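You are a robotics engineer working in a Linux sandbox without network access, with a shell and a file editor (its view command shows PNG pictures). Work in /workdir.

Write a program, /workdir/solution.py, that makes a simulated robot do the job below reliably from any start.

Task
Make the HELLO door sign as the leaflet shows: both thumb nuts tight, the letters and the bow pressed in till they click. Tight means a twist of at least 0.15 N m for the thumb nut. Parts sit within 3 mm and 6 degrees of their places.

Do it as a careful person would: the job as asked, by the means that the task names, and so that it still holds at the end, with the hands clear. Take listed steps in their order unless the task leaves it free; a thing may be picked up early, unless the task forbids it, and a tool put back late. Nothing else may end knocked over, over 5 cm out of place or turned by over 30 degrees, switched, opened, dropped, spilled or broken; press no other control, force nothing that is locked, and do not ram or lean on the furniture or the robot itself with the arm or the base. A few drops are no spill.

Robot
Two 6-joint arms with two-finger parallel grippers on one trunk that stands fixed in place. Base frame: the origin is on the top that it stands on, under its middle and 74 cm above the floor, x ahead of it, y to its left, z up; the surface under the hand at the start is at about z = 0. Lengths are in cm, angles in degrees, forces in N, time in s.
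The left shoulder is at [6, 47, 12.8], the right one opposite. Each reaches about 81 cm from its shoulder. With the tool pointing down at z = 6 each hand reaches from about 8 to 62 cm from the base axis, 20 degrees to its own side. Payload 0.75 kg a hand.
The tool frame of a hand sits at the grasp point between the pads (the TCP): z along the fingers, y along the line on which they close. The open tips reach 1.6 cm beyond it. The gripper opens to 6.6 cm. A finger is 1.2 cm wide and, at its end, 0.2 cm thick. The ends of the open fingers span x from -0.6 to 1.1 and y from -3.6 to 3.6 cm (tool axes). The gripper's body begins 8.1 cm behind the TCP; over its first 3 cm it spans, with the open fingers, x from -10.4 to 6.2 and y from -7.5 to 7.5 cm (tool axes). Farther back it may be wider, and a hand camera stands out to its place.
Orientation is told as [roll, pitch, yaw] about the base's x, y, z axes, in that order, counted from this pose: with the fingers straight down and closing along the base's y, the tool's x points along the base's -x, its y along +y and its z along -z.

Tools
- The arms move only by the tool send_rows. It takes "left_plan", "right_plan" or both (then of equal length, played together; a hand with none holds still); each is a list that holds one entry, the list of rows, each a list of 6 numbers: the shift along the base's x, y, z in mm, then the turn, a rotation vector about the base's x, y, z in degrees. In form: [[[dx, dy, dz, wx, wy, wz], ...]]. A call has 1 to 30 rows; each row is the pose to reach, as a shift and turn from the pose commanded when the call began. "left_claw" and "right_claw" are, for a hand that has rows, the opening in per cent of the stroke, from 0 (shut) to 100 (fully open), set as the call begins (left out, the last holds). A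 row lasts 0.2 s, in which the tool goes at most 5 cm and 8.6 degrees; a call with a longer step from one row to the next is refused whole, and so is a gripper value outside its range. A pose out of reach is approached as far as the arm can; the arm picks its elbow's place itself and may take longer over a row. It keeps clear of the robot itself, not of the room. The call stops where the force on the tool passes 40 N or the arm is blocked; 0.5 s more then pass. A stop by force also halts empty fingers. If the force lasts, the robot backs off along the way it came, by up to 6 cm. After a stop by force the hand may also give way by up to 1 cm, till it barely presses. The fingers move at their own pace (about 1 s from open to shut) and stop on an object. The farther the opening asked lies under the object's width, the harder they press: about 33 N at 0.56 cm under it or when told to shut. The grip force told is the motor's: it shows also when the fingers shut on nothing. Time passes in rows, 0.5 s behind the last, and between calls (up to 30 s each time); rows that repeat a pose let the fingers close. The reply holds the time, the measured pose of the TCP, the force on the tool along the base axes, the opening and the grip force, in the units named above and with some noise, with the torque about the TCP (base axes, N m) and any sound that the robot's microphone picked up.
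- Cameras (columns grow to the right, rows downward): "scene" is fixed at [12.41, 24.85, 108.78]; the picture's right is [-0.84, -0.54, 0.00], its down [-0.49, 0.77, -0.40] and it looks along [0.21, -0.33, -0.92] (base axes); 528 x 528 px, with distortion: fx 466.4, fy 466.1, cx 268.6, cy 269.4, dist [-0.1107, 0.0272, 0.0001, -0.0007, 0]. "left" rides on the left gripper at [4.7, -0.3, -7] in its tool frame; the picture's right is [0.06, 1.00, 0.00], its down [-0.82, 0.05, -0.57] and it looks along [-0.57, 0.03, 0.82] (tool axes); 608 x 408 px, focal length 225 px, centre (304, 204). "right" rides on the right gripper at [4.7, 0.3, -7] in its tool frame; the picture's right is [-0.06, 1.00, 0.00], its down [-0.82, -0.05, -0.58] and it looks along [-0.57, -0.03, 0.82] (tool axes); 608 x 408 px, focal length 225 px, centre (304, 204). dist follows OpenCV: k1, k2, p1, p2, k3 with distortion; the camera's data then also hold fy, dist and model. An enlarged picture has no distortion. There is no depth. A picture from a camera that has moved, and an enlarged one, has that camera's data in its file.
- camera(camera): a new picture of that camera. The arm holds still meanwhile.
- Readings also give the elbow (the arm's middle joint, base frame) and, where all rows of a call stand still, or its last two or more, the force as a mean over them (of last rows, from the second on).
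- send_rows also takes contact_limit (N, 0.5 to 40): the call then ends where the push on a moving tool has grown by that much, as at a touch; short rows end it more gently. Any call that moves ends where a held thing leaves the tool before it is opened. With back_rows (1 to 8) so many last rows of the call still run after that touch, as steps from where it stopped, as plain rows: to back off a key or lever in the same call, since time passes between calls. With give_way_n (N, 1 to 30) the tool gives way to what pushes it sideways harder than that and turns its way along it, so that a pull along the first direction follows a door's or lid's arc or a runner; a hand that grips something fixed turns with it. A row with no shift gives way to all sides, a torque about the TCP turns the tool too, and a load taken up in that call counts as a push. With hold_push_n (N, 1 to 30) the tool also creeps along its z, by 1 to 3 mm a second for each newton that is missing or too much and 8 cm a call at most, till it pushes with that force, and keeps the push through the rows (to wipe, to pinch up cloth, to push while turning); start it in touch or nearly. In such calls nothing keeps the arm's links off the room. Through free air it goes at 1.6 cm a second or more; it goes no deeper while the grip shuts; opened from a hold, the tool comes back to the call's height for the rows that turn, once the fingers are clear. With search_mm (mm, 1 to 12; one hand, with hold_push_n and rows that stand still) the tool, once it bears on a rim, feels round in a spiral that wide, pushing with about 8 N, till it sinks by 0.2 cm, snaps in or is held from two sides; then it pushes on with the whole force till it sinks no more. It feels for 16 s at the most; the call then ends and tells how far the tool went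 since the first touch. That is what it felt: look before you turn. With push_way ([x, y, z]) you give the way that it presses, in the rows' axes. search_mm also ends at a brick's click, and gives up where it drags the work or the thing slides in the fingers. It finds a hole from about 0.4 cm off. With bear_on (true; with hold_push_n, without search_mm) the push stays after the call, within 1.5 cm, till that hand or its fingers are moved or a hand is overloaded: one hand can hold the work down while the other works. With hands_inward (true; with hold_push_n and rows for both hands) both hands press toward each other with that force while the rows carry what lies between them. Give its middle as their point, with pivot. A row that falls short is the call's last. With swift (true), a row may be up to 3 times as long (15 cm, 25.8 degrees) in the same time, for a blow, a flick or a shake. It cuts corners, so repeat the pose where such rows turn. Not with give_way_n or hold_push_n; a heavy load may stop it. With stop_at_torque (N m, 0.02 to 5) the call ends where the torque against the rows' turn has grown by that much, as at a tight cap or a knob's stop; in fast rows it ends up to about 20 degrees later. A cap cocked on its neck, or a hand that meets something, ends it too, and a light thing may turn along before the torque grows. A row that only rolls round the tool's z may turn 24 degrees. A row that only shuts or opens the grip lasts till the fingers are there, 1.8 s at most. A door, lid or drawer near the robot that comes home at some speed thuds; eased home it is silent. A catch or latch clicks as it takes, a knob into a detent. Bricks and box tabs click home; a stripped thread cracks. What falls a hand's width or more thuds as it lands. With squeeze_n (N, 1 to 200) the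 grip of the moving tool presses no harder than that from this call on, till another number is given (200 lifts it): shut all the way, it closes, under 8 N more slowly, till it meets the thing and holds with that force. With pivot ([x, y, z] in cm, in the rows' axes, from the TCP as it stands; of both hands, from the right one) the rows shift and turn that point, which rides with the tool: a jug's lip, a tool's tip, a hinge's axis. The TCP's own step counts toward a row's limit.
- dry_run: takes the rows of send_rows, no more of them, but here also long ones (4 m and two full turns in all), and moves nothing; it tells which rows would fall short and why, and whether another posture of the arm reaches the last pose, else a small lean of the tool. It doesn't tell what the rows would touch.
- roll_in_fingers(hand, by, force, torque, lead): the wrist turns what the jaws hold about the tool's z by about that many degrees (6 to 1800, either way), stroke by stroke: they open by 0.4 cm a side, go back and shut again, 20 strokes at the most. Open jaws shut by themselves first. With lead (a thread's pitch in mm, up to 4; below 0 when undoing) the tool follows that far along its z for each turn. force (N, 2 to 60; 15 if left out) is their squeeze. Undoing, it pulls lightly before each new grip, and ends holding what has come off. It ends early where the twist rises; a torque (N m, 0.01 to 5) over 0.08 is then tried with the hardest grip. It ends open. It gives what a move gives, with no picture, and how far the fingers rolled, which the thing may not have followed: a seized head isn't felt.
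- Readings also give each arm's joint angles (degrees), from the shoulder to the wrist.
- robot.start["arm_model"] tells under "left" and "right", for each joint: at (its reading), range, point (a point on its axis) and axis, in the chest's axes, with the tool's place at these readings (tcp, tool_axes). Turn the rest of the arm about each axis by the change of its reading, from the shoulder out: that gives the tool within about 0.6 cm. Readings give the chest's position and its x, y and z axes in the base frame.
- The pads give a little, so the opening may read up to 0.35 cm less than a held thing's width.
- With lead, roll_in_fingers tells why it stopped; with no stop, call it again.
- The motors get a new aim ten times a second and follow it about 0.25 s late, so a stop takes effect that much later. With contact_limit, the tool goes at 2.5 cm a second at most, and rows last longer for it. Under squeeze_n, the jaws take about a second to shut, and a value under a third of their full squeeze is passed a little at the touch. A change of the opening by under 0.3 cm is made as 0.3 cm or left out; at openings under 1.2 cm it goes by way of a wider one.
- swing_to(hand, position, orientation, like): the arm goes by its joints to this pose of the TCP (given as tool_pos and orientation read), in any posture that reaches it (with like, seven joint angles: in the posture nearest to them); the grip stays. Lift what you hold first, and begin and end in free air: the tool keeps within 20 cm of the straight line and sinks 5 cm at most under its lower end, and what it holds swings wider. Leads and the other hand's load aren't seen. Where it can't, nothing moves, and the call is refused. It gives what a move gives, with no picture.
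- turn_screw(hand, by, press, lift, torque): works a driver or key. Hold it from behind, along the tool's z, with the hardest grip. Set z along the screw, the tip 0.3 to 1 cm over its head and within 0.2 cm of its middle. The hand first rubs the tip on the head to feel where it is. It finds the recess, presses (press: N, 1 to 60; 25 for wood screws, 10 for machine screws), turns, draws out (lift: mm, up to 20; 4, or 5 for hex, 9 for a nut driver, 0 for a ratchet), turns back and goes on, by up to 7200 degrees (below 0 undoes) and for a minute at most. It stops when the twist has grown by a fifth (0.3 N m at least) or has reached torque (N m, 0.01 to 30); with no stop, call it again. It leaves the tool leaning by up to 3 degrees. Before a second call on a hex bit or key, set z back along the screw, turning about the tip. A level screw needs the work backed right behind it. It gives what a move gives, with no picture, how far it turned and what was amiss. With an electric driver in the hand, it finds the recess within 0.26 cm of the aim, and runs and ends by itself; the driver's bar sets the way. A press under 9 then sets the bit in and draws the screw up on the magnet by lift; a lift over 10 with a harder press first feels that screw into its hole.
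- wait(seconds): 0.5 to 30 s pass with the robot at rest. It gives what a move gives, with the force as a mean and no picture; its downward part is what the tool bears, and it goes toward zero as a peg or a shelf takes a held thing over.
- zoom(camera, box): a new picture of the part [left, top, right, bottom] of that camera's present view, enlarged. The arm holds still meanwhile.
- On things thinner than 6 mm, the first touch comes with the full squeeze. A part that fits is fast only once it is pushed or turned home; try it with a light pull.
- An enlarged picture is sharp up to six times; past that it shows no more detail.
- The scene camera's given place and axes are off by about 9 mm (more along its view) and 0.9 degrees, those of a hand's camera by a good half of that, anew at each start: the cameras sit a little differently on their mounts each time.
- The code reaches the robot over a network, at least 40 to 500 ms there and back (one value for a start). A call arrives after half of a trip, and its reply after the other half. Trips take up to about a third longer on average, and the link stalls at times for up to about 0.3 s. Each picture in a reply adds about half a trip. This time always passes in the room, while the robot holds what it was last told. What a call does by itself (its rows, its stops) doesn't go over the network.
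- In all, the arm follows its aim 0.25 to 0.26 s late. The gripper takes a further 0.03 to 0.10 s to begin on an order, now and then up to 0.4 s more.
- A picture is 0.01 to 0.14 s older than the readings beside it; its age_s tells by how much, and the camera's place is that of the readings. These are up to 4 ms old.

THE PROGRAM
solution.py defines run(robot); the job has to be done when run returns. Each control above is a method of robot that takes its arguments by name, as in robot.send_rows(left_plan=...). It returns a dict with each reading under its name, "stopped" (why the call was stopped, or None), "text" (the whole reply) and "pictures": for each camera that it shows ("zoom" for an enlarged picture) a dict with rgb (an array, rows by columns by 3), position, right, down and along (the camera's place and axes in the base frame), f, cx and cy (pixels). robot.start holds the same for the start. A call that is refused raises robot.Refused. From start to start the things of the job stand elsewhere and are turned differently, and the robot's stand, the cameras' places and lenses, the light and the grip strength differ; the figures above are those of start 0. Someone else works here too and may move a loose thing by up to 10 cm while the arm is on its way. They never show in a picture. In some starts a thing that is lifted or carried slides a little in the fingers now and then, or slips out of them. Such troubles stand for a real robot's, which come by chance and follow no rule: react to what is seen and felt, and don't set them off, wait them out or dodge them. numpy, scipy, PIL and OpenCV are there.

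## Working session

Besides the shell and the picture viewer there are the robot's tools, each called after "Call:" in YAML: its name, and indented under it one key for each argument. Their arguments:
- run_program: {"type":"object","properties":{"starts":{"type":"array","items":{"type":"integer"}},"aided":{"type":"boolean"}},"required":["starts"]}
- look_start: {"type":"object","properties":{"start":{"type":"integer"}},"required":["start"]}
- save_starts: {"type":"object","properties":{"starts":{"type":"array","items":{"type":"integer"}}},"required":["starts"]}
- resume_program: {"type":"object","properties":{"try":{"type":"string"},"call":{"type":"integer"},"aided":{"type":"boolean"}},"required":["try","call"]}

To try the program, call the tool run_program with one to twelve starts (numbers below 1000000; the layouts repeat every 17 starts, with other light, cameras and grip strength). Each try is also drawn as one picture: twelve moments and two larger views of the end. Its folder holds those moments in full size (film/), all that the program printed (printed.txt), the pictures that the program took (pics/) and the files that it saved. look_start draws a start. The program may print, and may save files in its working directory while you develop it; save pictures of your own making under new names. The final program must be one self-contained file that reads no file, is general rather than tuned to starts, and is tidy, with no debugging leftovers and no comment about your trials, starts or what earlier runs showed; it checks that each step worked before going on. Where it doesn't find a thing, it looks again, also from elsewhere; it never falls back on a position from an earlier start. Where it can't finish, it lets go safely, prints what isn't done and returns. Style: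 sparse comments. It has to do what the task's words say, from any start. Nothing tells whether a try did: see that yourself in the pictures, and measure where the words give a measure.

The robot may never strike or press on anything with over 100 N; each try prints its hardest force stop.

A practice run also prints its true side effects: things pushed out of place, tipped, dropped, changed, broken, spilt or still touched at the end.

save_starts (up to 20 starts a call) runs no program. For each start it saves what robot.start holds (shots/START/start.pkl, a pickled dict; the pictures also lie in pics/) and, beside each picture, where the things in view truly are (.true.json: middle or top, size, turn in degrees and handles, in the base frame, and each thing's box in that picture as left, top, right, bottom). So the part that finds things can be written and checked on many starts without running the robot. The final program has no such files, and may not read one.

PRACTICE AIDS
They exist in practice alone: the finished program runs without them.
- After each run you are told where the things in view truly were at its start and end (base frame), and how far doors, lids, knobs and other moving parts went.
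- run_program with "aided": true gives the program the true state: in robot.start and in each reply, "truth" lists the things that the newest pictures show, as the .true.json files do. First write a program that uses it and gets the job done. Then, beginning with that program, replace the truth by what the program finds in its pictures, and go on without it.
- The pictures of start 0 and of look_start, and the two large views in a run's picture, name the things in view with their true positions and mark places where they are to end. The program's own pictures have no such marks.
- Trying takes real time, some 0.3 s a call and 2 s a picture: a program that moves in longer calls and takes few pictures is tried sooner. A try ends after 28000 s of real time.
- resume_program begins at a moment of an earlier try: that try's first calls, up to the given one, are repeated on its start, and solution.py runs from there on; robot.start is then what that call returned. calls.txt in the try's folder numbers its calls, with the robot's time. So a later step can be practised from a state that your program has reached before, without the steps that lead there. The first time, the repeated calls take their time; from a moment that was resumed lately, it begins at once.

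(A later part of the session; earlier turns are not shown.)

```bash
cd /workdir && grep -E "checkpoint step|\] round|SLIP|survey|stroke (True|False False)" runs/030_start29/log.txt | cut -c1-110 | awk '/\] round/{s=$0; gsub(/[\[\]]/," ",s); split(s,a," "); if (a[6]*a[6]+a[7]*a[7]<0.09 && a[4]>0.7) next} {print}'; echo; awk '/checkpoint step9/,0' runs/030_start40/log.txt | cut -c1-170 | head -48
```

```text
[2 0s] survey 0.99 [ 36.71 -12.61   1.41] -89.99
[26 50s] checkpoint step0
[65 130s] checkpoint step1
[177 381s] stroke True True
[181 386s] checkpoint step2
[214 456s] round 0.96 141 [ 0.33  0.23 -0.03 -0.03 -0.04  2.84] [0.03 0.02 0.04 0.16 0.17 0.14]
[224 469s] round 0.95 164 [-0.3  -0.09  0.   -0.04  0.    0.11] [0.02 0.02 0.03 0.16 0.17 0.14]
[249 502s] round 0.08 158 [-0.12 -0.16  0.01  0.    0.   -0.15] [0.07 0.11 0.09 0.17 0.17 0.68]
[249 502s] round 0.85 175 [-1.23  0.58  0.03 -0.13 -0.01 -3.73] [0.02 0.02 0.03 0.14 0.17 0.18]
[259 514s] round 0.48 157 [-0.02 -0.01  0.02 -0.07  0.02  0.15] [0.02 0.02 0.03 0.14 0.16 0.15]
[259 514s] round 0.48 157 [-0.02 -0.01  0.01 -0.04  0.03  0.12] [0.02 0.02 0.04 0.15 0.16 0.16]
[263 521s] survey 0.94 [ 37.16 -11.02   2.  ] -90.39
[289 570s] round 0.46 151 [-0.01 -0.03 -0.01 -0.    0.   -0.04] [0.03 0.02 0.04 0.17 0.17 0.16]
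[289 570s] round 0.19 221 [-1.41 -3.92 -1.41 -0.   -0.    0.03] [0.07 0.06 0.1  0.17 0.17 0.28]
[293 576s] survey 0.95 [ 37.13 -11.01   2.1 ] -90.39
[393 811s] stroke False False
[419 842s] stroke False False
[444 873s] stroke True True
[448 879s] checkpoint step3
[471 929s] checkpoint step4
[513 1006s] checkpoint step5
[551 1071s] checkpoint step6
[588 1132s] checkpoint step7
[623 1191s] checkpoint step8
[671 1295s] SLIP leaf
[675 1302s] round 0.96 250 [-0.17  0.44  0.05 -0.01 -0.06  0.2 ] [0.04 0.01 0.02 0.11 0.13 0.1 ]
[677 1302s] checkpoint step9

[525 1163s] checkpoint step9
[529 1177s] inspect bow [20.76 13.75  2.77] [('bow', 0.89, array([20.84, 13.63,  2.64]), 13)]
[531 1180s] pre-grasp bow 3.3 0.9 [-0.16 -0.01 -0.09  0.52  1.3  -0.36] 13.4 2.53 [0. 0. 0.]
[535 1188s] at grasp [-0.04 -0.06  0.23 -0.28  0.08 -0.02]
[536 1191s] gripped 1.22 [-0.02 -0.04  0.21 -0.28  0.08 -0.02]
[541 1207s] in hand bow 0.96 117 [-0.02  0.02 -0.17  0.14 -0.22  0.34] [0.4  0.44 0.16]
[544 1213s] staged [ 0.08  0.03  0.08 -0.22  0.28  0.09]
[552 1234s] inspect bow [27.73 -7.31  4.19] [('bow', 0.92, array([27.8 , -6.98,  4.37]), 23)]
[554 1238s] pre-grasp bow 1.8 0.94 [-0.03  0.    0.06  0.73  0.46  0.2 ] 24.1 4.41 [0. 0. 0.]
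[556 1242s] at grasp [ 0.   -0.12  0.11 -0.28 -0.14  0.11]
[557 1245s] gripped 1.22 [ 0.01 -0.11  0.12 -0.29 -0.05  0.15]
[558 1247s] checkpoint held9
[561 1258s]   <send_rows> stopped in row 4 (right hand): the held thing left the tool; the commanded pose is now the measured one
[561 1258s] stopped right stopped in row 4 (right hand): the held thing left the tool; the commanded pose is now the measured one []
[561 1258s] SLIP bow
[582 1313s] known [('bow', 0.78, array([ 35.6, -10.8,   4.3]))]
[586 1329s] inspect bow [ 35.55 -10.8    4.29] []
[599 1365s] known [('bow', 0.81, array([ 35.5, -10.8,   4.3]))]
[603 1381s] inspect bow [ 35.47 -10.77   4.25] []
[616 1417s] known [('bow', 0.78, array([ 35.6, -10.7,   4.3]))]
[619 1429s] inspect bow [ 35.57 -10.72   4.34] []
[631 1462s] known [('bow', 0.78, array([ 35.5, -10.7,   4.4]))]
[634 1474s] inspect bow [ 35.52 -10.7    4.38] []
[646 1507s] known [('bow', 0.79, array([ 35.6, -10.8,   4.3]))]
[650 1524s] inspect bow [ 35.56 -10.79   4.28] []
[663 1559s] known [('bow', 0.79, array([ 35.5, -10.7,   4.4]))]
[666 1572s] inspect bow [ 35.48 -10.66   4.37] []
[678 1605s] known [('bow', 0.78, array([ 35.4, -10.5,   4.5]))]
[681 1617s] inspect bow [ 35.45 -10.53   4.48] []
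[693 1650s] known [('bow', 0.79, array([ 35.5, -10.7,   4.4]))]
[696 1662s] inspect bow [ 35.52 -10.69   4.39] []
[708 1695s] known [('bow', 0.77, array([ 35.5, -10.7,   4.4]))]
[712 1711s] inspect bow [ 35.52 -10.69   4.39] []
[725 1747s] known [('bow', 0.8, array([ 35.6, -10.8,   4.2]))]
[729 1763s] inspect bow [ 35.58 -10.83   4.22] []
```

View /workdir/runs/030_start40/film.png

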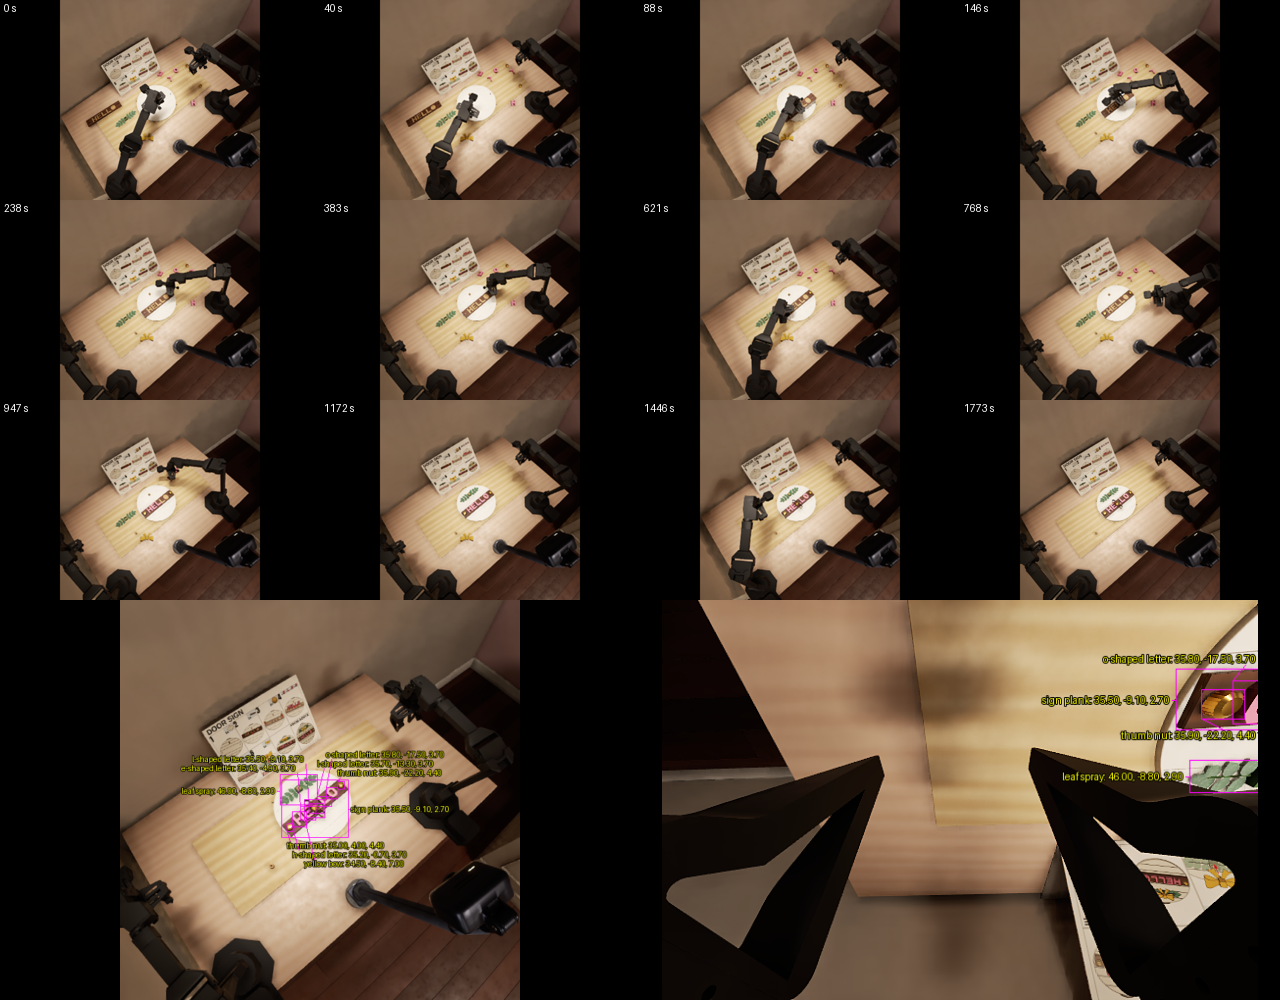

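```bash
cd /workdir && wc -l src/*.py && cat src/f_job.py
```

```text
   79 src/a_geom.py
  283 src/b_vision.py
  158 src/c_shapes.py
  373 src/d_arm.py
  162 src/e_find.py
   98 src/e_grasp.py
  635 src/f_job.py
 1788 total


# ---------------------------------------------------------------- the job

SWEEP, TIGHT = 160 * DEG, 0.28
NUT_CORE = HOLDS["nut"][0] - 0.35  # fingers that shut further than this have slid off the nut's middle
KINDS = {"right": [["nut"], list(LETTERS)], "left": [["plank"], ["leaf"], ["bow"]]}


def viewpoint(at, height, yaw):
    """A pose from which the camera has the point in the clear band beyond the fingers."""
    back = 4.7 - (height + 7) * np.tan(12 * DEG)
    return tool_down(np.array([at[0], at[1], at[2] + height]) + rot(Z * yaw) @ X * back, yaw)


def kin(name):
    return list(LETTERS) if name in GLYPHS else [name]


class Goal:
    """Where a part may be set down; `fitted` is its name if that is its seat."""

    def __init__(self, T, fitted=None, cost=0.0):
        self.T, self.fitted, self.cost = T, fitted, cost


class Job:
    def __init__(self, robot):
        self.robot = robot
        self.left, self.right = Arm(robot, "left"), Arm(robot, "right")
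        self.overview = Picture(robot.start["pictures"]["scene"])
        self.scene_fix = np.eye(4)
        self.round = None
        self.loose, self.placed, self.failed = [], [], []

    # ---- getting about

    def rest(self, arm):
        at = arm.shoulder * (1, 1, 0) + (28, 4 * np.sign(arm.shoulder[1]), 22)
        if norm(arm.tool[:3, 3] - at) > 3:
            self.rise(arm)
            arm.swing(tool_down(at, 0))

    def headroom(self, arm, T):
        """The pose, raised as far as the arm can till the hand and its load pass over all that lies about."""
        missing = max((7.3 if arm.load else 9.4) - arm.extent(T)[1], 0)
        return next((U for U in (raised(T, by) for by in np.linspace(missing, 0, 5)) if arm.solve(U) is not None), T)

    def rise(self, arm):
        over = self.headroom(arm, arm.tool)
        if over[2, 3] > arm.tool[2, 3] + 0.5:
            arm.line(over, pace=0.7 if arm.load else 1)

    def travel(self, arm, T, opening=None):
        """Up, across and down; the other arm makes room first."""
        if arm.solve(T) is None:
            return False
        over, pace = self.headroom(arm, T), 0.7 if arm.load else 1
        self.rest(self.left if arm is self.right else self.right)
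        self.rise(arm)
        return arm.swing(over, opening, pace) and (over[2, 3] < T[2, 3] + 0.01 or arm.line(T, pace=pace))

    def pose_cost(self, arm, T):
        """How awkward a pose is for the arm; infinite where it can't be taken."""
        body = apply(T, BODY)
        q = arm.solve(T) if body[:, 2].min() > 3.5 else None
        if q is None or arm.solve(T @ pose(-Z * 3), q) is None:
            return np.inf
        along, up, height = apply(inv(self.round), body).T
        into_leaflet = np.minimum(up - 17.5 - 0.5 * height, 27 - np.abs(along)).max()
        stretch = norm(apply(T, -Z * WRIST) - arm.shoulder)
        return (max(into_leaflet, 0) ** 2 / 2 + 6 * max(16.3 - arm.from_foot(q), 0) ** 2 + max(stretch - 55, 0) ** 2 / 4
                + max(abs(q[5]) / DEG - 150, 0) / 10 + (lean(T) / (25 * DEG)) ** 2)

    # ---- the round

    def scene(self, at=None, size=None):
        if at is None:
            pic = Picture(self.robot.camera(camera="scene")["pictures"]["scene"])
        else:
            frame = self.overview.box_round(level_ring(circle(size, 12) + at[:2], ROUND_TOP))
            pic = Picture(self.robot.zoom(camera="scene", box=frame)["pictures"]["zoom"])
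        pic.pose = self.scene_fix @ pic.given
        return pic

    def survey(self, in_the_way=None):
        """Finds the round with the scene camera, which from then on is taken to be right about it."""
        if in_the_way:
            self.rest(in_the_way)
        for _ in range(3):
            found = find_round(self.scene())
            pic = self.scene(found.T[:3, 3], 19)
            found = turn_round(pic, found.T, self.round, self.placed)
            log("survey", round(found.share, 2), found.T[:3, 3], heading(found.T) / DEG)  #dbg
            if found.share > 0.5:
                middle = pic.on_level(pic.project(found.T[:3, 3]), ROUND_TOP)
                self.overview.pose = pose(middle - found.T[:3, 3]) @ self.scene_fix @ self.overview.given
                self.scene_fix = pose(middle - found.T[:3, 3]) @ self.scene_fix
                return self.move_round(flat(*middle, heading(found.T)))
            self.rest(self.left)
            self.rest(self.right)
        raise Trouble("the round is not to be seen")

    def move_round(self, T):
        for part in self.placed:
            part.T = T @ inv(self.round) @ part.T
        self.round = T

    def calibrate(self, arm):
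        """Learns where the camera sits and how the readings err, from pictures of the fingers and the round."""
        inward = unit((self.round[:3, 3] - arm.shoulder) * (1, 1, 0))
        reach = min(norm((self.round[:3, 3] - arm.shoulder)[:2]), 53)
        at = arm.shoulder * (1, 1, 0) + inward * reach + Z * 13
        out = np.arctan2(inward[1], inward[0])
        for back in (4, 9, 14):
            self.travel(arm, tool_down(at - inward * back, out), 2.6)
            narrow = arm.picture()
            arm.grip(STROKE)
            share = arm.calibrate_mount([arm.picture(), narrow])
            log(arm.side, "mount", round(share, 2), gap(arm.nominal_mount, arm.mount))  #dbg
            if share > 0.6:
                break
        for turned, aside in ((0, 0), (70, 8), (-70, -8), (35, -4), (-35, 4)):
            if len(arm.sightings) == 3:
                break
            if turned:
                arm.swing(tool_down(at - inward * 2 + np.cross(Z, inward) * aside, out + turned * DEG))
            pic = arm.picture()
            sights = [Sight(pic, shape) for shape in (DISC, STUDS, PEG)]
            sd = [2, 2, 1, 0.08, 0.08, 0.08]
            tries = [self.round] + slide(sights[:1], self.round, 4, np.array([-8, -4, 0, 4, 8]) * DEG, 2)
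            found = max((fit(sights, fit(sights[:1], T, sd, (30, 20, 12, 6), self.round).T, sd, (6, 3, 3), self.round)
                         for T in tries), key=lambda f: f.share)
            log(arm.side, "round", round(found.share, 2), found.count, G6(self.round, found.T), found.sd[3:] / DEG)  #dbg
            show(sights, found.T)  #dbg
            if found.share > 0.6:
                arm.calibrate_joints(pic, found.T, self.round)
        log(arm.side, "offsets", arm.offsets / DEG, arm.shift)  #dbg
        if not arm.sightings:
            raise Trouble(f"the {arm.side} hand's camera doesn't show the round")

    def covers(self):
        return [(SLAB if p.name == "plank" else p.shape, p.T) for p in self.placed]

    def see_round(self, pic, covers):
        """Follows the round, which lies loose, and what is fixed on it. Tells whether it was seen."""
        for off in (0.3, 2.0):
            sights = [Sight(pic, shape, covers + self.covers()) for shape in (DISC, STUDS, PEG)]
            tries = [self.round] if off < 1 else slide(sights[:1], self.round, 3, np.arange(-9, 10, 3) * DEG, 3)
            found = max((fit(sights, T, [off, off, 0.1, 0.003, 0.003, off / 15], (14, 8, 4, 3)) for T in tries), key=lambda f: f.share)
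            show(sights, found.T, "round")  #dbg
            log("round", round(found.share, 2), found.count, G6(self.round, found.T), found.sd / ([1] * 3 + [DEG] * 3))  #dbg
            if found.share > 0.7 and found.count > 50:
                self.move_round(flat(*found.T[:3, 3], heading(found.T)))
                return True
        return False

    def see_sign(self, pic, goal, covers, whole=False):
        """The shift that brings the goal to where the picture shows the plank, or the whole sign."""
        sights = [Sight(pic, SHAPES["plank"], covers + self.covers()[1:], inv(goal) @ self.placed[0].T)]
        if whole:
            sights += [Sight(pic, DISC, covers + self.covers(), inv(goal) @ self.round)]
            sights += [Sight(pic, p.shape, covers, inv(goal) @ p.T) for p in self.placed if p.name in GLYPHS]
        reach = int(pic.f / 50) + 4
        found = fit(sights, goal, [0.15, 0.15, 0.1, 0.002, 0.002, 0.01], (reach, reach // 2 + 1, 4, 3), spacing=3)
        show(sights, found.T, "sign")  #dbg
        log("sign", round(found.share, 2), found.count, G6(goal, found.T), found.sd / ([1] * 3 + [DEG] * 3))  #dbg
        return flat(*found.T[:3, 3], heading(found.T)) @ inv(goal) if found.share > 0.5 else np.eye(4)

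    def see_mouth(self, name, goal, pic, covers):
        """The goal, set right by what an enlarged picture shows of the stud or the peg."""
        if name == "nut":
            sights = [Sight(pic, STUD_END, covers, pose(-Z * PLANK_TOP))]
        else:
            sights = [Sight(pic, shape, covers, inv(goal) @ self.round) for shape in PEG_CLOSE[name]]
        reach = int(pic.f / 50) + 4
        found = fit(sights, goal, [0.15, 0.15, 0.03, 0.002, 0.002, 0.002], (reach, reach // 2 + 1, 4, 3), spacing=3)
        show(sights, found.T, "mouth")  #dbg
        log("mouth", round(found.share, 2), found.count, G6(goal, found.T), found.sd / ([1] * 3 + [DEG] * 3))  #dbg
        return flat(*found.T[:3, 3], heading(goal)) if found.share > 0.5 else goal

    # ---- the loose parts

    def ground(self, point):
        """The height at which a loose part would lie there. None behind the round, where the leaflet shows printed ones."""
        along, up, _ = apply(inv(self.round), point)
        if np.hypot(along, up) < ROUND_RADIUS:
            return ROUND_TOP + PLANK_TOP * bool(self.placed and abs(up - STUD_Y) < 3.5)
        if -30 < up < (20.5 if abs(along) < 22 else 32) and abs(along) < 62:
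            return BOARD_TOP

    def notice(self, pic, names, at, span, least=0.72):
        for part in search(pic, names, at, span, self.ground):
            self.remember(part, least)

    def remember(self, part, least):
        names = kin(part.name)
        if part.score > least and all(norm(part.middle - p.middle) > 2 for p in self.placed if p.name in names):
            same = [p for p in self.known(names) if norm((p.middle - part.middle)[:2]) < LYING[p.name][0]]
            if all(part.score > p.score for p in same):
                self.loose = [p for p in self.loose if p not in same] + [part]

    def known(self, names):
        """The loose parts of these names: first those on the round, where they are in the way, and the clearest."""
        on_round = lambda p: norm((p.middle - self.round[:3, 3])[:2]) < ROUND_RADIUS
        return sorted((p for p in self.loose if p.name in names), key=lambda p: -p.score - 0.3 * on_round(p))

    def look_round(self, name):
        """Looks for parts with the scene camera, then with the hands' cameras, until this one is found."""
        likely = self.right if kin(name) in KINDS["right"] else self.left
        kinds = KINDS[likely.side]
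        for arm in (likely, self.left if likely is self.right else self.right):
            side = 1 if arm is self.right else -1
            self.rest(arm)
            at = apply(self.round, (31 * side, 0, 0))
            pic = self.scene(at, 25)
            for kind in kinds:
                self.notice(pic, kind, at, 26)
            for along, up in ((38, 0), (25, 0), (45, -12), (45, 12), (25, 14), (25, -14), (8, 0), (8, -16), (0, 8)):
                if self.known([name]):
                    log("known", [(p.name, round(p.score, 2), p.middle.round(1)) for p in self.loose])  #dbg
                    return
                at = apply(self.round, (along * side, up, 0))
                if self.travel(arm, viewpoint(at, 25, side * np.pi / 2), STROKE):
                    pic = arm.picture()
                    keep(pic, "look", name=name, at=at)  #dbg
                    for kind in kinds:
                        self.notice(pic, kind, at, 24)
        if not self.known([name]):
            raise Trouble(f"no {name} is to be seen")

    def look_at(self, arm, at, height, yaw):
        """A picture from over the point, turned as near this way as the arm likes."""
        views = []
        for turned in np.array([0, 30, -30, 60, -60, 90, -90, 130, -130, 180]) * DEG:
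            T = pose(rot(Z * (yaw + turned)) @ X * -1.5) @ viewpoint(at, height, yaw + turned) @ turn(Y * 10 * DEG)
            views.append((self.pose_cost(arm, T) + 2 * abs(turned), T))
        cost, T = min(views, key=lambda view: view[0])
        if cost == np.inf:
            out = (at - arm.shoulder) * (1, 1, 0)
            T = viewpoint(arm.shoulder * (1, 1, 0) + unit(out) * min(norm(out), 50), height + 3, np.arctan2(out[1], out[0]))
        self.travel(arm, T, STROKE)
        return arm.picture()

    def inspect(self, arm, part, G):
        """Looks at a part from over it. Returns what lies there now, and the picture."""
        half = LYING[part.name][0]
        pic = self.look_at(arm, part.middle, 9 + 0.6 * half, heading(part.T @ G @ pose(R=DOWN)))
        self.loose.remove(part)
        self.notice(pic, kin(part.name), part.middle, 13, 0.66)
        found = fit_part([pic], part.name, part.T, 1.2)
        self.remember(Part(part.name, found.T, (judge(pic, part.name, found.T) + found.share) / 2), 0.66)
        keep(pic, "inspect", part=(part.name, part.T))  #dbg
        near = [p for p in self.known([part.name]) if norm(p.middle - part.middle) < half + 1]
        log("inspect", part.name, part.middle, [(p.name, round(p.score, 2), p.middle, round(lean(p.T) / DEG)) for p in near])  #dbg
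        return (near[0] if near else None), pic

    # ---- fetching

    def plan(self, arm, part, goals):
        """The best grasp from which the arm can take the part to one of the goals, and its cost."""
        others = [(p.shape, p.T) for p in self.loose + self.placed if p is not part and norm(p.middle - part.middle) < 20]
        others.append((BOARD, self.round))
        best = None, np.inf
        for G, cost in grasps(part.name):
            if cost >= best[1]:
                break
            T = part.T @ G
            cost += crowding(others, apply(T, finger_points(open_for(part.name))), 0.4)
            cost += sum(4 for U in self.failed if norm(gap(T, U) * (1, 1, 1, 8, 8, 8)) < 1)
            if cost < best[1]:
                cost += self.pose_cost(arm, T)
            if cost < best[1]:
                cost += self.best_goal(arm, goals, squared(part.name, inv(G)))[1]
            if cost < best[1]:
                best = G, cost
        return best

    def best_goal(self, arm, goals, held):
        """Of the goals, the pose best reached with the part held so, and its cost."""
        best = goals[0].T, np.inf
        for goal in goals:
            if goal.cost < best[1] and suits(goal.fitted, held):
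                T = goal.T @ inv(held)
                cost = goal.cost + max(self.pose_cost(arm, U) for U in [T] + ([self.beside(goal.fitted, T)] if goal.fitted else []))
                best = min(best, (goal.T, cost), key=lambda b: b[1])
< truncated lines 296-337 >
...t):
        """Takes the part up. Tells whether it is in the hand."""
        name = part.name
        G, cost = self.plan(arm, part, goals)
        if G is None:
            part.score -= 0.2
            return False
        self.failed.append(part.T @ G)
        if not arm.swing(part.T @ G @ pose(-Z * 3.2), open_for(name)):
            return False
        pic = arm.picture(apply(part.T, FRAME[name] * 1.25) if name in FRAME else None)
        found = fit_close(pic, name, part.T, [0.25, 0.25, 0.25, 0.07, 0.07, 0.05], [Sight(first, part.shape)] if name != "nut" else [])
        log("pre-grasp", name, round(cost, 1), round(found.share, 2), G6(part.T, found.T), round(lean(found.T) / DEG, 1), apply(found.T, part.shape.middle)[2], rotvec(G @ pose(R=DOWN)) / DEG)  #dbg
        keep(pic, "pre", part=(name, found.T))  #dbg
        if found.share < 0.45:
            part.score -= 0.2
            return False
        T = part.T = found.T
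        if lean(T) < 3 * DEG:
            T = pose(part.middle, align(T[:3, 2], Z) @ T[:3, :3]) @ pose(-part.shape.middle)
        arm.settle(T @ G @ pose(-Z * 2), 0.15, 2)
        if not (arm.line(T @ G, pace=0.5) and arm.settle(T @ G, 0.13, 5)):
            log("blocked", G6(T @ G, arm.tool))  #dbg
            self.let_go(arm, name)
            return False
        log("at grasp", G6(T @ G, arm.tool))  #dbg
        held = squared(name, inv(arm.tool) @ T)
        arm.grip(0, rows=7, squeeze_n=200)
        log("gripped", arm.opening, G6(T @ G, arm.tool))  #dbg
        if not fills(name, held, arm.opening):
            self.let_go(arm, name)
            return False
        self.loose.remove(part)
        self.failed.pop()
        arm.load, arm.held = name, held
        arm.line(raised(arm.tool, 3.5), pace=0.6)
        return True

    def in_hand(self, arm, pic):
        """Measures where the load sits in the fingers now. Tells whether it shows there."""
        name = arm.load
        sd = [0.2, 0.05, 0.2, 0.01, 0.03, 0.02] if name == "bow" else [0.2, 0.2, 0.2, 0.04, 0.04, 0.04]
        found = fit_close(pic, name, pic.tool @ arm.held, sd, form=squash(name, pic.opening))
        log("in hand", name, round(found.share, 2), found.count, G6(arm.held, inv(pic.tool) @ found.T), found.sd[3:] / DEG)  #dbg
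        if found.share > 0.55:
            arm.held = inv(pic.tool) @ found.T
        return found.share > 0.55

    def stage(self, arm, stages):
        """Lays the load down on the round."""
        T = self.best_goal(arm, stages, arm.held)[0] @ inv(arm.held)
        self.travel(arm, self.headroom(arm, T))
        pic = arm.picture()
        self.in_hand(arm, pic)
        goal, cost = self.best_goal(arm, stages, arm.held)
        if cost < np.inf:
            T = goal @ inv(arm.held)
            arm.swing(self.headroom(arm, T), pace=0.7)
        arm.line(raised(T, 0.6), pace=0.5)
        arm.line(raised(T, -0.1), pace=0.3, free=False)
        log("staged", G6(T, arm.tool))  #dbg
        self.loose.append(Part(arm.load, arm.carried, 0.99))
        self.let_go(arm, arm.load)

    def let_go(self, arm, name):
        arm.unload()
        arm.grip(max(open_for(name), arm.opening), rows=4)
        arm.line(arm.tool @ pose(-Z * 4), pace=0.6, free=False)

    # ---- fitting

    def enter(self, arm, name, seat):
        """Brings the load into the mouth of its seat. Returns its goal, or None."""
        mouth, within, half, _, clear = ENTRY[name]
        twin = inv(seat()) @ self.best_goal(arm, [Goal(seat() @ S, name) for S in twins(name)], arm.held)[0]
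        load = lambda: [(SLAB if name == "plank" else SHAPES[name], arm.carried @ squash(name, arm.opening))]
        for attempt in range(6):
            view = self.beside(name, seat() @ twin @ inv(arm.held))
            if attempt:
                arm.line(raised(arm.tool, max(view[2, 3] - arm.tool[2, 3], 0)), pace=0.4, free=False)
            near = norm(gap(arm.tool, view)[:3]) < 5 and attempt
            if not (arm.swing(view, pace=0.7) if near else self.travel(arm, view)):
                continue
            wide = close = arm.picture()
            if not self.see_round(wide, load()):
                self.survey(arm)
                continue
            goal = seat() @ twin
            if name != "plank":
                close = arm.picture(np.r_[apply(arm.carried, FRAME[name]), apply(goal, level_ring(box(3.2, 3.2), mouth / 2))])
            keep(close, "enter", held=arm.held, goal=goal, name=name)  #dbg
            if not self.in_hand(arm, close) or self.best_goal(arm, [Goal(goal, name)], arm.held)[1] > 35:
                break
            if name in GLYPHS:
                self.placed[0].T = self.see_sign(wide, goal, load()) @ self.placed[0].T
                goal = seat() @ twin
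            elif name != "plank":
                goal = self.see_mouth(name, goal, close, load())
                before = self.see_sign(wide, goal, load(), True)
                arm.line(raised(goal @ inv(arm.held), clear - 0.3))
            if name != "plank":
                arm.line_up(raised(goal, mouth), 4 * within, half)
                close = arm.picture(apply(goal, FRAME[name] * ((2, 1.3, 1) if name in GLYPHS else (1.2, 1.2, 2))))
                if not self.in_hand(arm, close):
                    continue
                moved = self.see_sign(close, goal, load()) if name in GLYPHS else self.see_sign(arm.picture(), goal, load(), True) @ inv(before)
                log("HOVER", name, G6(goal, moved @ goal))  #dbg
                goal = moved @ goal
            astray = within * np.sqrt(max(attempt - 1, 0)) * rot(Z * 2.4 * attempt) @ X
            if arm.line_up(raised(goal @ pose(astray), mouth), within, half) and self.sink(arm, goal[2, 3] + mouth):
                log("ENTERED", name, attempt, G6(goal, arm.carried))  #dbg
                return goal

    def sink(self, arm, rim):
        """Lowers the load onto the rim of its seat, and feels for the way in if it stays there. Tells whether it went in."""
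        ways = [lambda: arm.lower(rim - 0.6), lambda: arm.lower(rim - 1.0)]
        for way in ways + ([] if arm.load in ("plank", "nut") else [arm.feel]):
            way()
            depth = rim - arm.carried[2, 3]
            log("PECK", arm.load, round(depth, 2), arm.carried[:2, 3], arm.force)  #dbg
            if depth > (0.13 if arm.load == "nut" else 0.22):
                return True
        return False

    def slide_down(self, arm, goal):
        """Lets a load that has entered down to its seat, or as far as it goes freely, and leaves it there."""
        for _ in range(3):
            height = arm.carried[2, 3] - goal[2, 3]
            if height < 0.15:
                break
            arm.line(raised(arm.tool, -height - 0.3), pace=0.25, free=False)
        log("down", G6(goal, arm.carried), arm.force)  #dbg
        self.let_go(arm, arm.load)

    def seated(self, arm, name, goal):
        """The part's pose, if a picture shows it in its seat."""
        expected = raised(goal, 0.4 * (name == "nut"))
        pic = arm.picture(apply(expected, FRAME[name] * 1.25) if name in FRAME else None)
        found = fit_close(pic, name, expected, [0.3, 0.3, 0.4, 0.03, 0.03, 0.03])
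        miss = gap(goal, found.T)
        log("seated?", name, round(found.share, 2), found.count, G6(goal, found.T))  #dbg
        keep(pic, "seated", goal=goal, name=name)  #dbg
        if found.share > 0.55 and norm(miss[:2]) < (0.8 if name == "nut" else 0.45) and -0.3 < miss[2] < PROUD[name]:
            if lean(found.T) < (1.5 if name == "plank" else 8) * DEG:
                return found.T

    def lay(self, arm, name, goal):
        T = self.seated(arm, name, goal)
        if T is None:
            raise Slip
        return flat(*T[:2, 3], goal[2, 3], heading(T))

    def click(self, arm, name, goal):
        """Presses the part with the fingertips, harder and harder, till it is heard to snap in."""
        x, opening, top = PRESS[name]
        for _ in range(3):
            T = self.seated(arm, name, goal)
            if arm.snapped:
                return goal
            if T is None:
                break
            poses = [pose(apply(T, (x, 0, top)), (goal @ S)[:3, :3] @ DOWN) @ pose((-PAD[0], 0, -TIP)) for S in spins(2)]
            T = min(poses, key=lambda U: self.pose_cost(arm, U) + 2 * norm(gap(arm.tool, U)[3:]))
            arm.swing(raised(T, 1.5), opening)
            arm.settle(raised(T, 0.5), 0.12, 3)
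            arm.lower(T[2, 3] - 0.6)
            for force in (14, 22, 30, 36, 44):
                if not arm.snapped:
                    arm.press(force)
            log("SNAPPED", arm.snapped, G6(T, arm.tool))  #dbg
            arm.line(raised(arm.tool, 3), pace=0.6, free=False)
            arm.grip(open_for(name))
        if arm.snapped:
            return goal
        raise Slip

    def screw(self, arm, name, goal):
        """Runs a nut that sits on its stud down with the wrist, stroke by stroke, till it is tight."""
        tight = False
        for _ in range(16):
            if not arm.load:
                T = self.seated(arm, name, goal)
                if T is None:
                    break
                goal = flat(*T[:2, 3], goal[2, 3], 0)
                if tight and T[2, 3] < goal[2, 3] + 0.35:
                    self.let_go(arm, name)
                    return goal
                T = tool_down(goal[:3, 3] + Z * (0.75 + TIP), heading(arm.tool @ pose(R=DOWN)))
                if arm.tool[2, 3] > T[2, 3] + 1:
                    arm.swing(raised(T, 3), 4.4)
                    arm.settle(raised(T, 2.2), 0.15, 2)
                arm.settle(T, 0.14, 3)
                arm.grip(0, rows=4, squeeze_n=26)
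            arm.unload()
            arm.lower(arm.tool[2, 3] - 0.4)
            tight = self.stroke(arm)
            centred = arm.opening > NUT_CORE
            log("stroke", tight, centred)  #dbg
            arm.grip(4.4, rows=1)
            if not centred:
                arm.line(raised(arm.tool, 3), pace=0.6, free=False)
            if not tight:
                arm.roll(-SWEEP, 24 * DEG)
        raise Slip

    def stroke(self, arm):
        """Turns the nut as far as the wrist goes. Tells whether it got tight."""
        while arm.aim[5] < SWEEP - 15 * DEG and arm.opening > NUT_CORE:
            if arm.roll(min(arm.aim[5] + SWEEP + 2 * DEG, SWEEP), 8 * DEG, stop_at_torque=0.08) and arm.twist() < 0.17:
                arm.roll(arm.aim[5] - 2 * DEG, 8 * DEG)
                continue
            for turns in range(10):
                if arm.opening <= NUT_CORE or arm.aim[5] > SWEEP + 8 * DEG:
                    break
                arm.roll(arm.aim[5] + 5 * DEG, 3 * DEG, 0, squeeze_n=200)
                twist = arm.twist()
                arm.grip(None, rows=1)
                twist = (twist + arm.twist()) / 2
                log("twist", round(twist, 2), round(arm.q[5] / DEG), arm.opening)  #dbg
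                if twist > TIGHT or turns > 1 and twist < 0.13:
                    arm.roll(arm.q[5] - 0.3 * DEG, 8 * DEG)
                    if twist > TIGHT:
                        return True
                    break
        return False

    def install(self, name, seat, finish):
        """Fetches a part and fits it; whenever it gets away, finds it again and goes on from there."""
        goal = None
        for _ in range(7):
            nearer = norm(seat()[:3, 3] - self.right.shoulder) - norm(seat()[:3, 3] - self.left.shoulder)
            arm = self.left if nearer > (0 if name == "nut" else 3) else self.right
            goals = [Goal(seat() @ S, name) for S in twins(name)]
            try:
                if goal is None:
                    self.fetch(arm, name, goals)
                    checkpoint(self, f"held{len(self.placed)}")  #dbg
                    arm.snapped = False
                    goal = self.enter(arm, name, seat)
                    if goal is None:
                        self.stage(arm, self.stages(name, arm, goals))
                        continue
                    if name != "nut":
                        self.slide_down(arm, goal)
                return self.placed.append(Part(name, finish(arm, name, goal)))
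            except Slip:
                log("SLIP", name)  #dbg
                goal = self.recover(name, seat, arm)
        raise Trouble(f"the {name} won't go into its place")

    def recover(self, name, seat, fitter):
        """Looks for a part that got away: in its seat, which is then returned, and under the hand that lost it."""
        arm = next((a for a in (self.left, self.right) if a.load), fitter)
        at = arm.tool[:3, 3]
        at[2] = self.ground(at) or BOARD_TOP
        self.let_go(arm, name)
        yaw, height = heading(arm.tool @ pose(R=DOWN)), 0.6 * LYING[name][0]
        if arm is fitter and norm((at - seat()[:3, 3])[:2]) < 6:
            for _ in range(2):
                if self.see_round(self.look_at(arm, seat()[:3, 3], 7 + height, yaw), [(SHAPES[name], seat())]):
                    break
                self.survey(arm)
            if self.seated(arm, name, seat()) is not None:
                return seat()
        for turned in (0, np.pi / 2, -np.pi / 2):
            pic = self.look_at(arm, at, 12 + height, yaw + turned)
            keep(pic, "lost", name=name, at=at)  #dbg
            self.notice(pic, kin(name), at, 15, 0.66)
            if any(norm(p.middle - at) < 15 for p in self.known([name])):
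                break

    def steps(self):
        on_round = lambda *at: lambda: self.round @ pose(at)
        pocket = lambda slot: lambda: self.placed[0].T @ pose(((slot - 2) * LETTER_PITCH, 0, PLANK_TOP - POCKET_DEPTH))
        return ([("plank", on_round(0, STUD_Y, 0), self.lay)]
                + [("nut", on_round(side * STUD_X, STUD_Y, PLANK_TOP), self.screw) for side in (1, -1)]
                + [(name, pocket(slot), self.click) for slot, name in enumerate("HELLO")]
                + [("leaf", on_round(0, PEG_Y, 0), self.lay), ("bow", on_round(0, PEG_Y, BOW_SEAT), self.click)])

    def build(self):
        self.survey()
        for arm in (self.right, self.left):
            self.calibrate(arm)
        for name, seat, finish in self.steps():
            checkpoint(self, f"step{len(self.placed)}")  #dbg
            self.install(name, seat, finish)

    def leave(self):
        """Lays down whatever is still held, and takes the hands away."""
        for arm in (self.left, self.right):
            try:
                if arm.load:
                    arm.lower(self.ground(arm.tool[:3, 3]) or 0)
                    self.let_go(arm, arm.load)
            except Slip:
                arm.unload()
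            self.rest(arm)


def run(robot):
    job = Job(robot)
    try:
        job.build()
        print("The sign is made.")
    except (Trouble, robot.Refused) as trouble:
        print(f"Stopped: {trouble}. Not fitted:", ", ".join(name for name, *_ in job.steps()[len(job.placed):]))
    job.leave()
```

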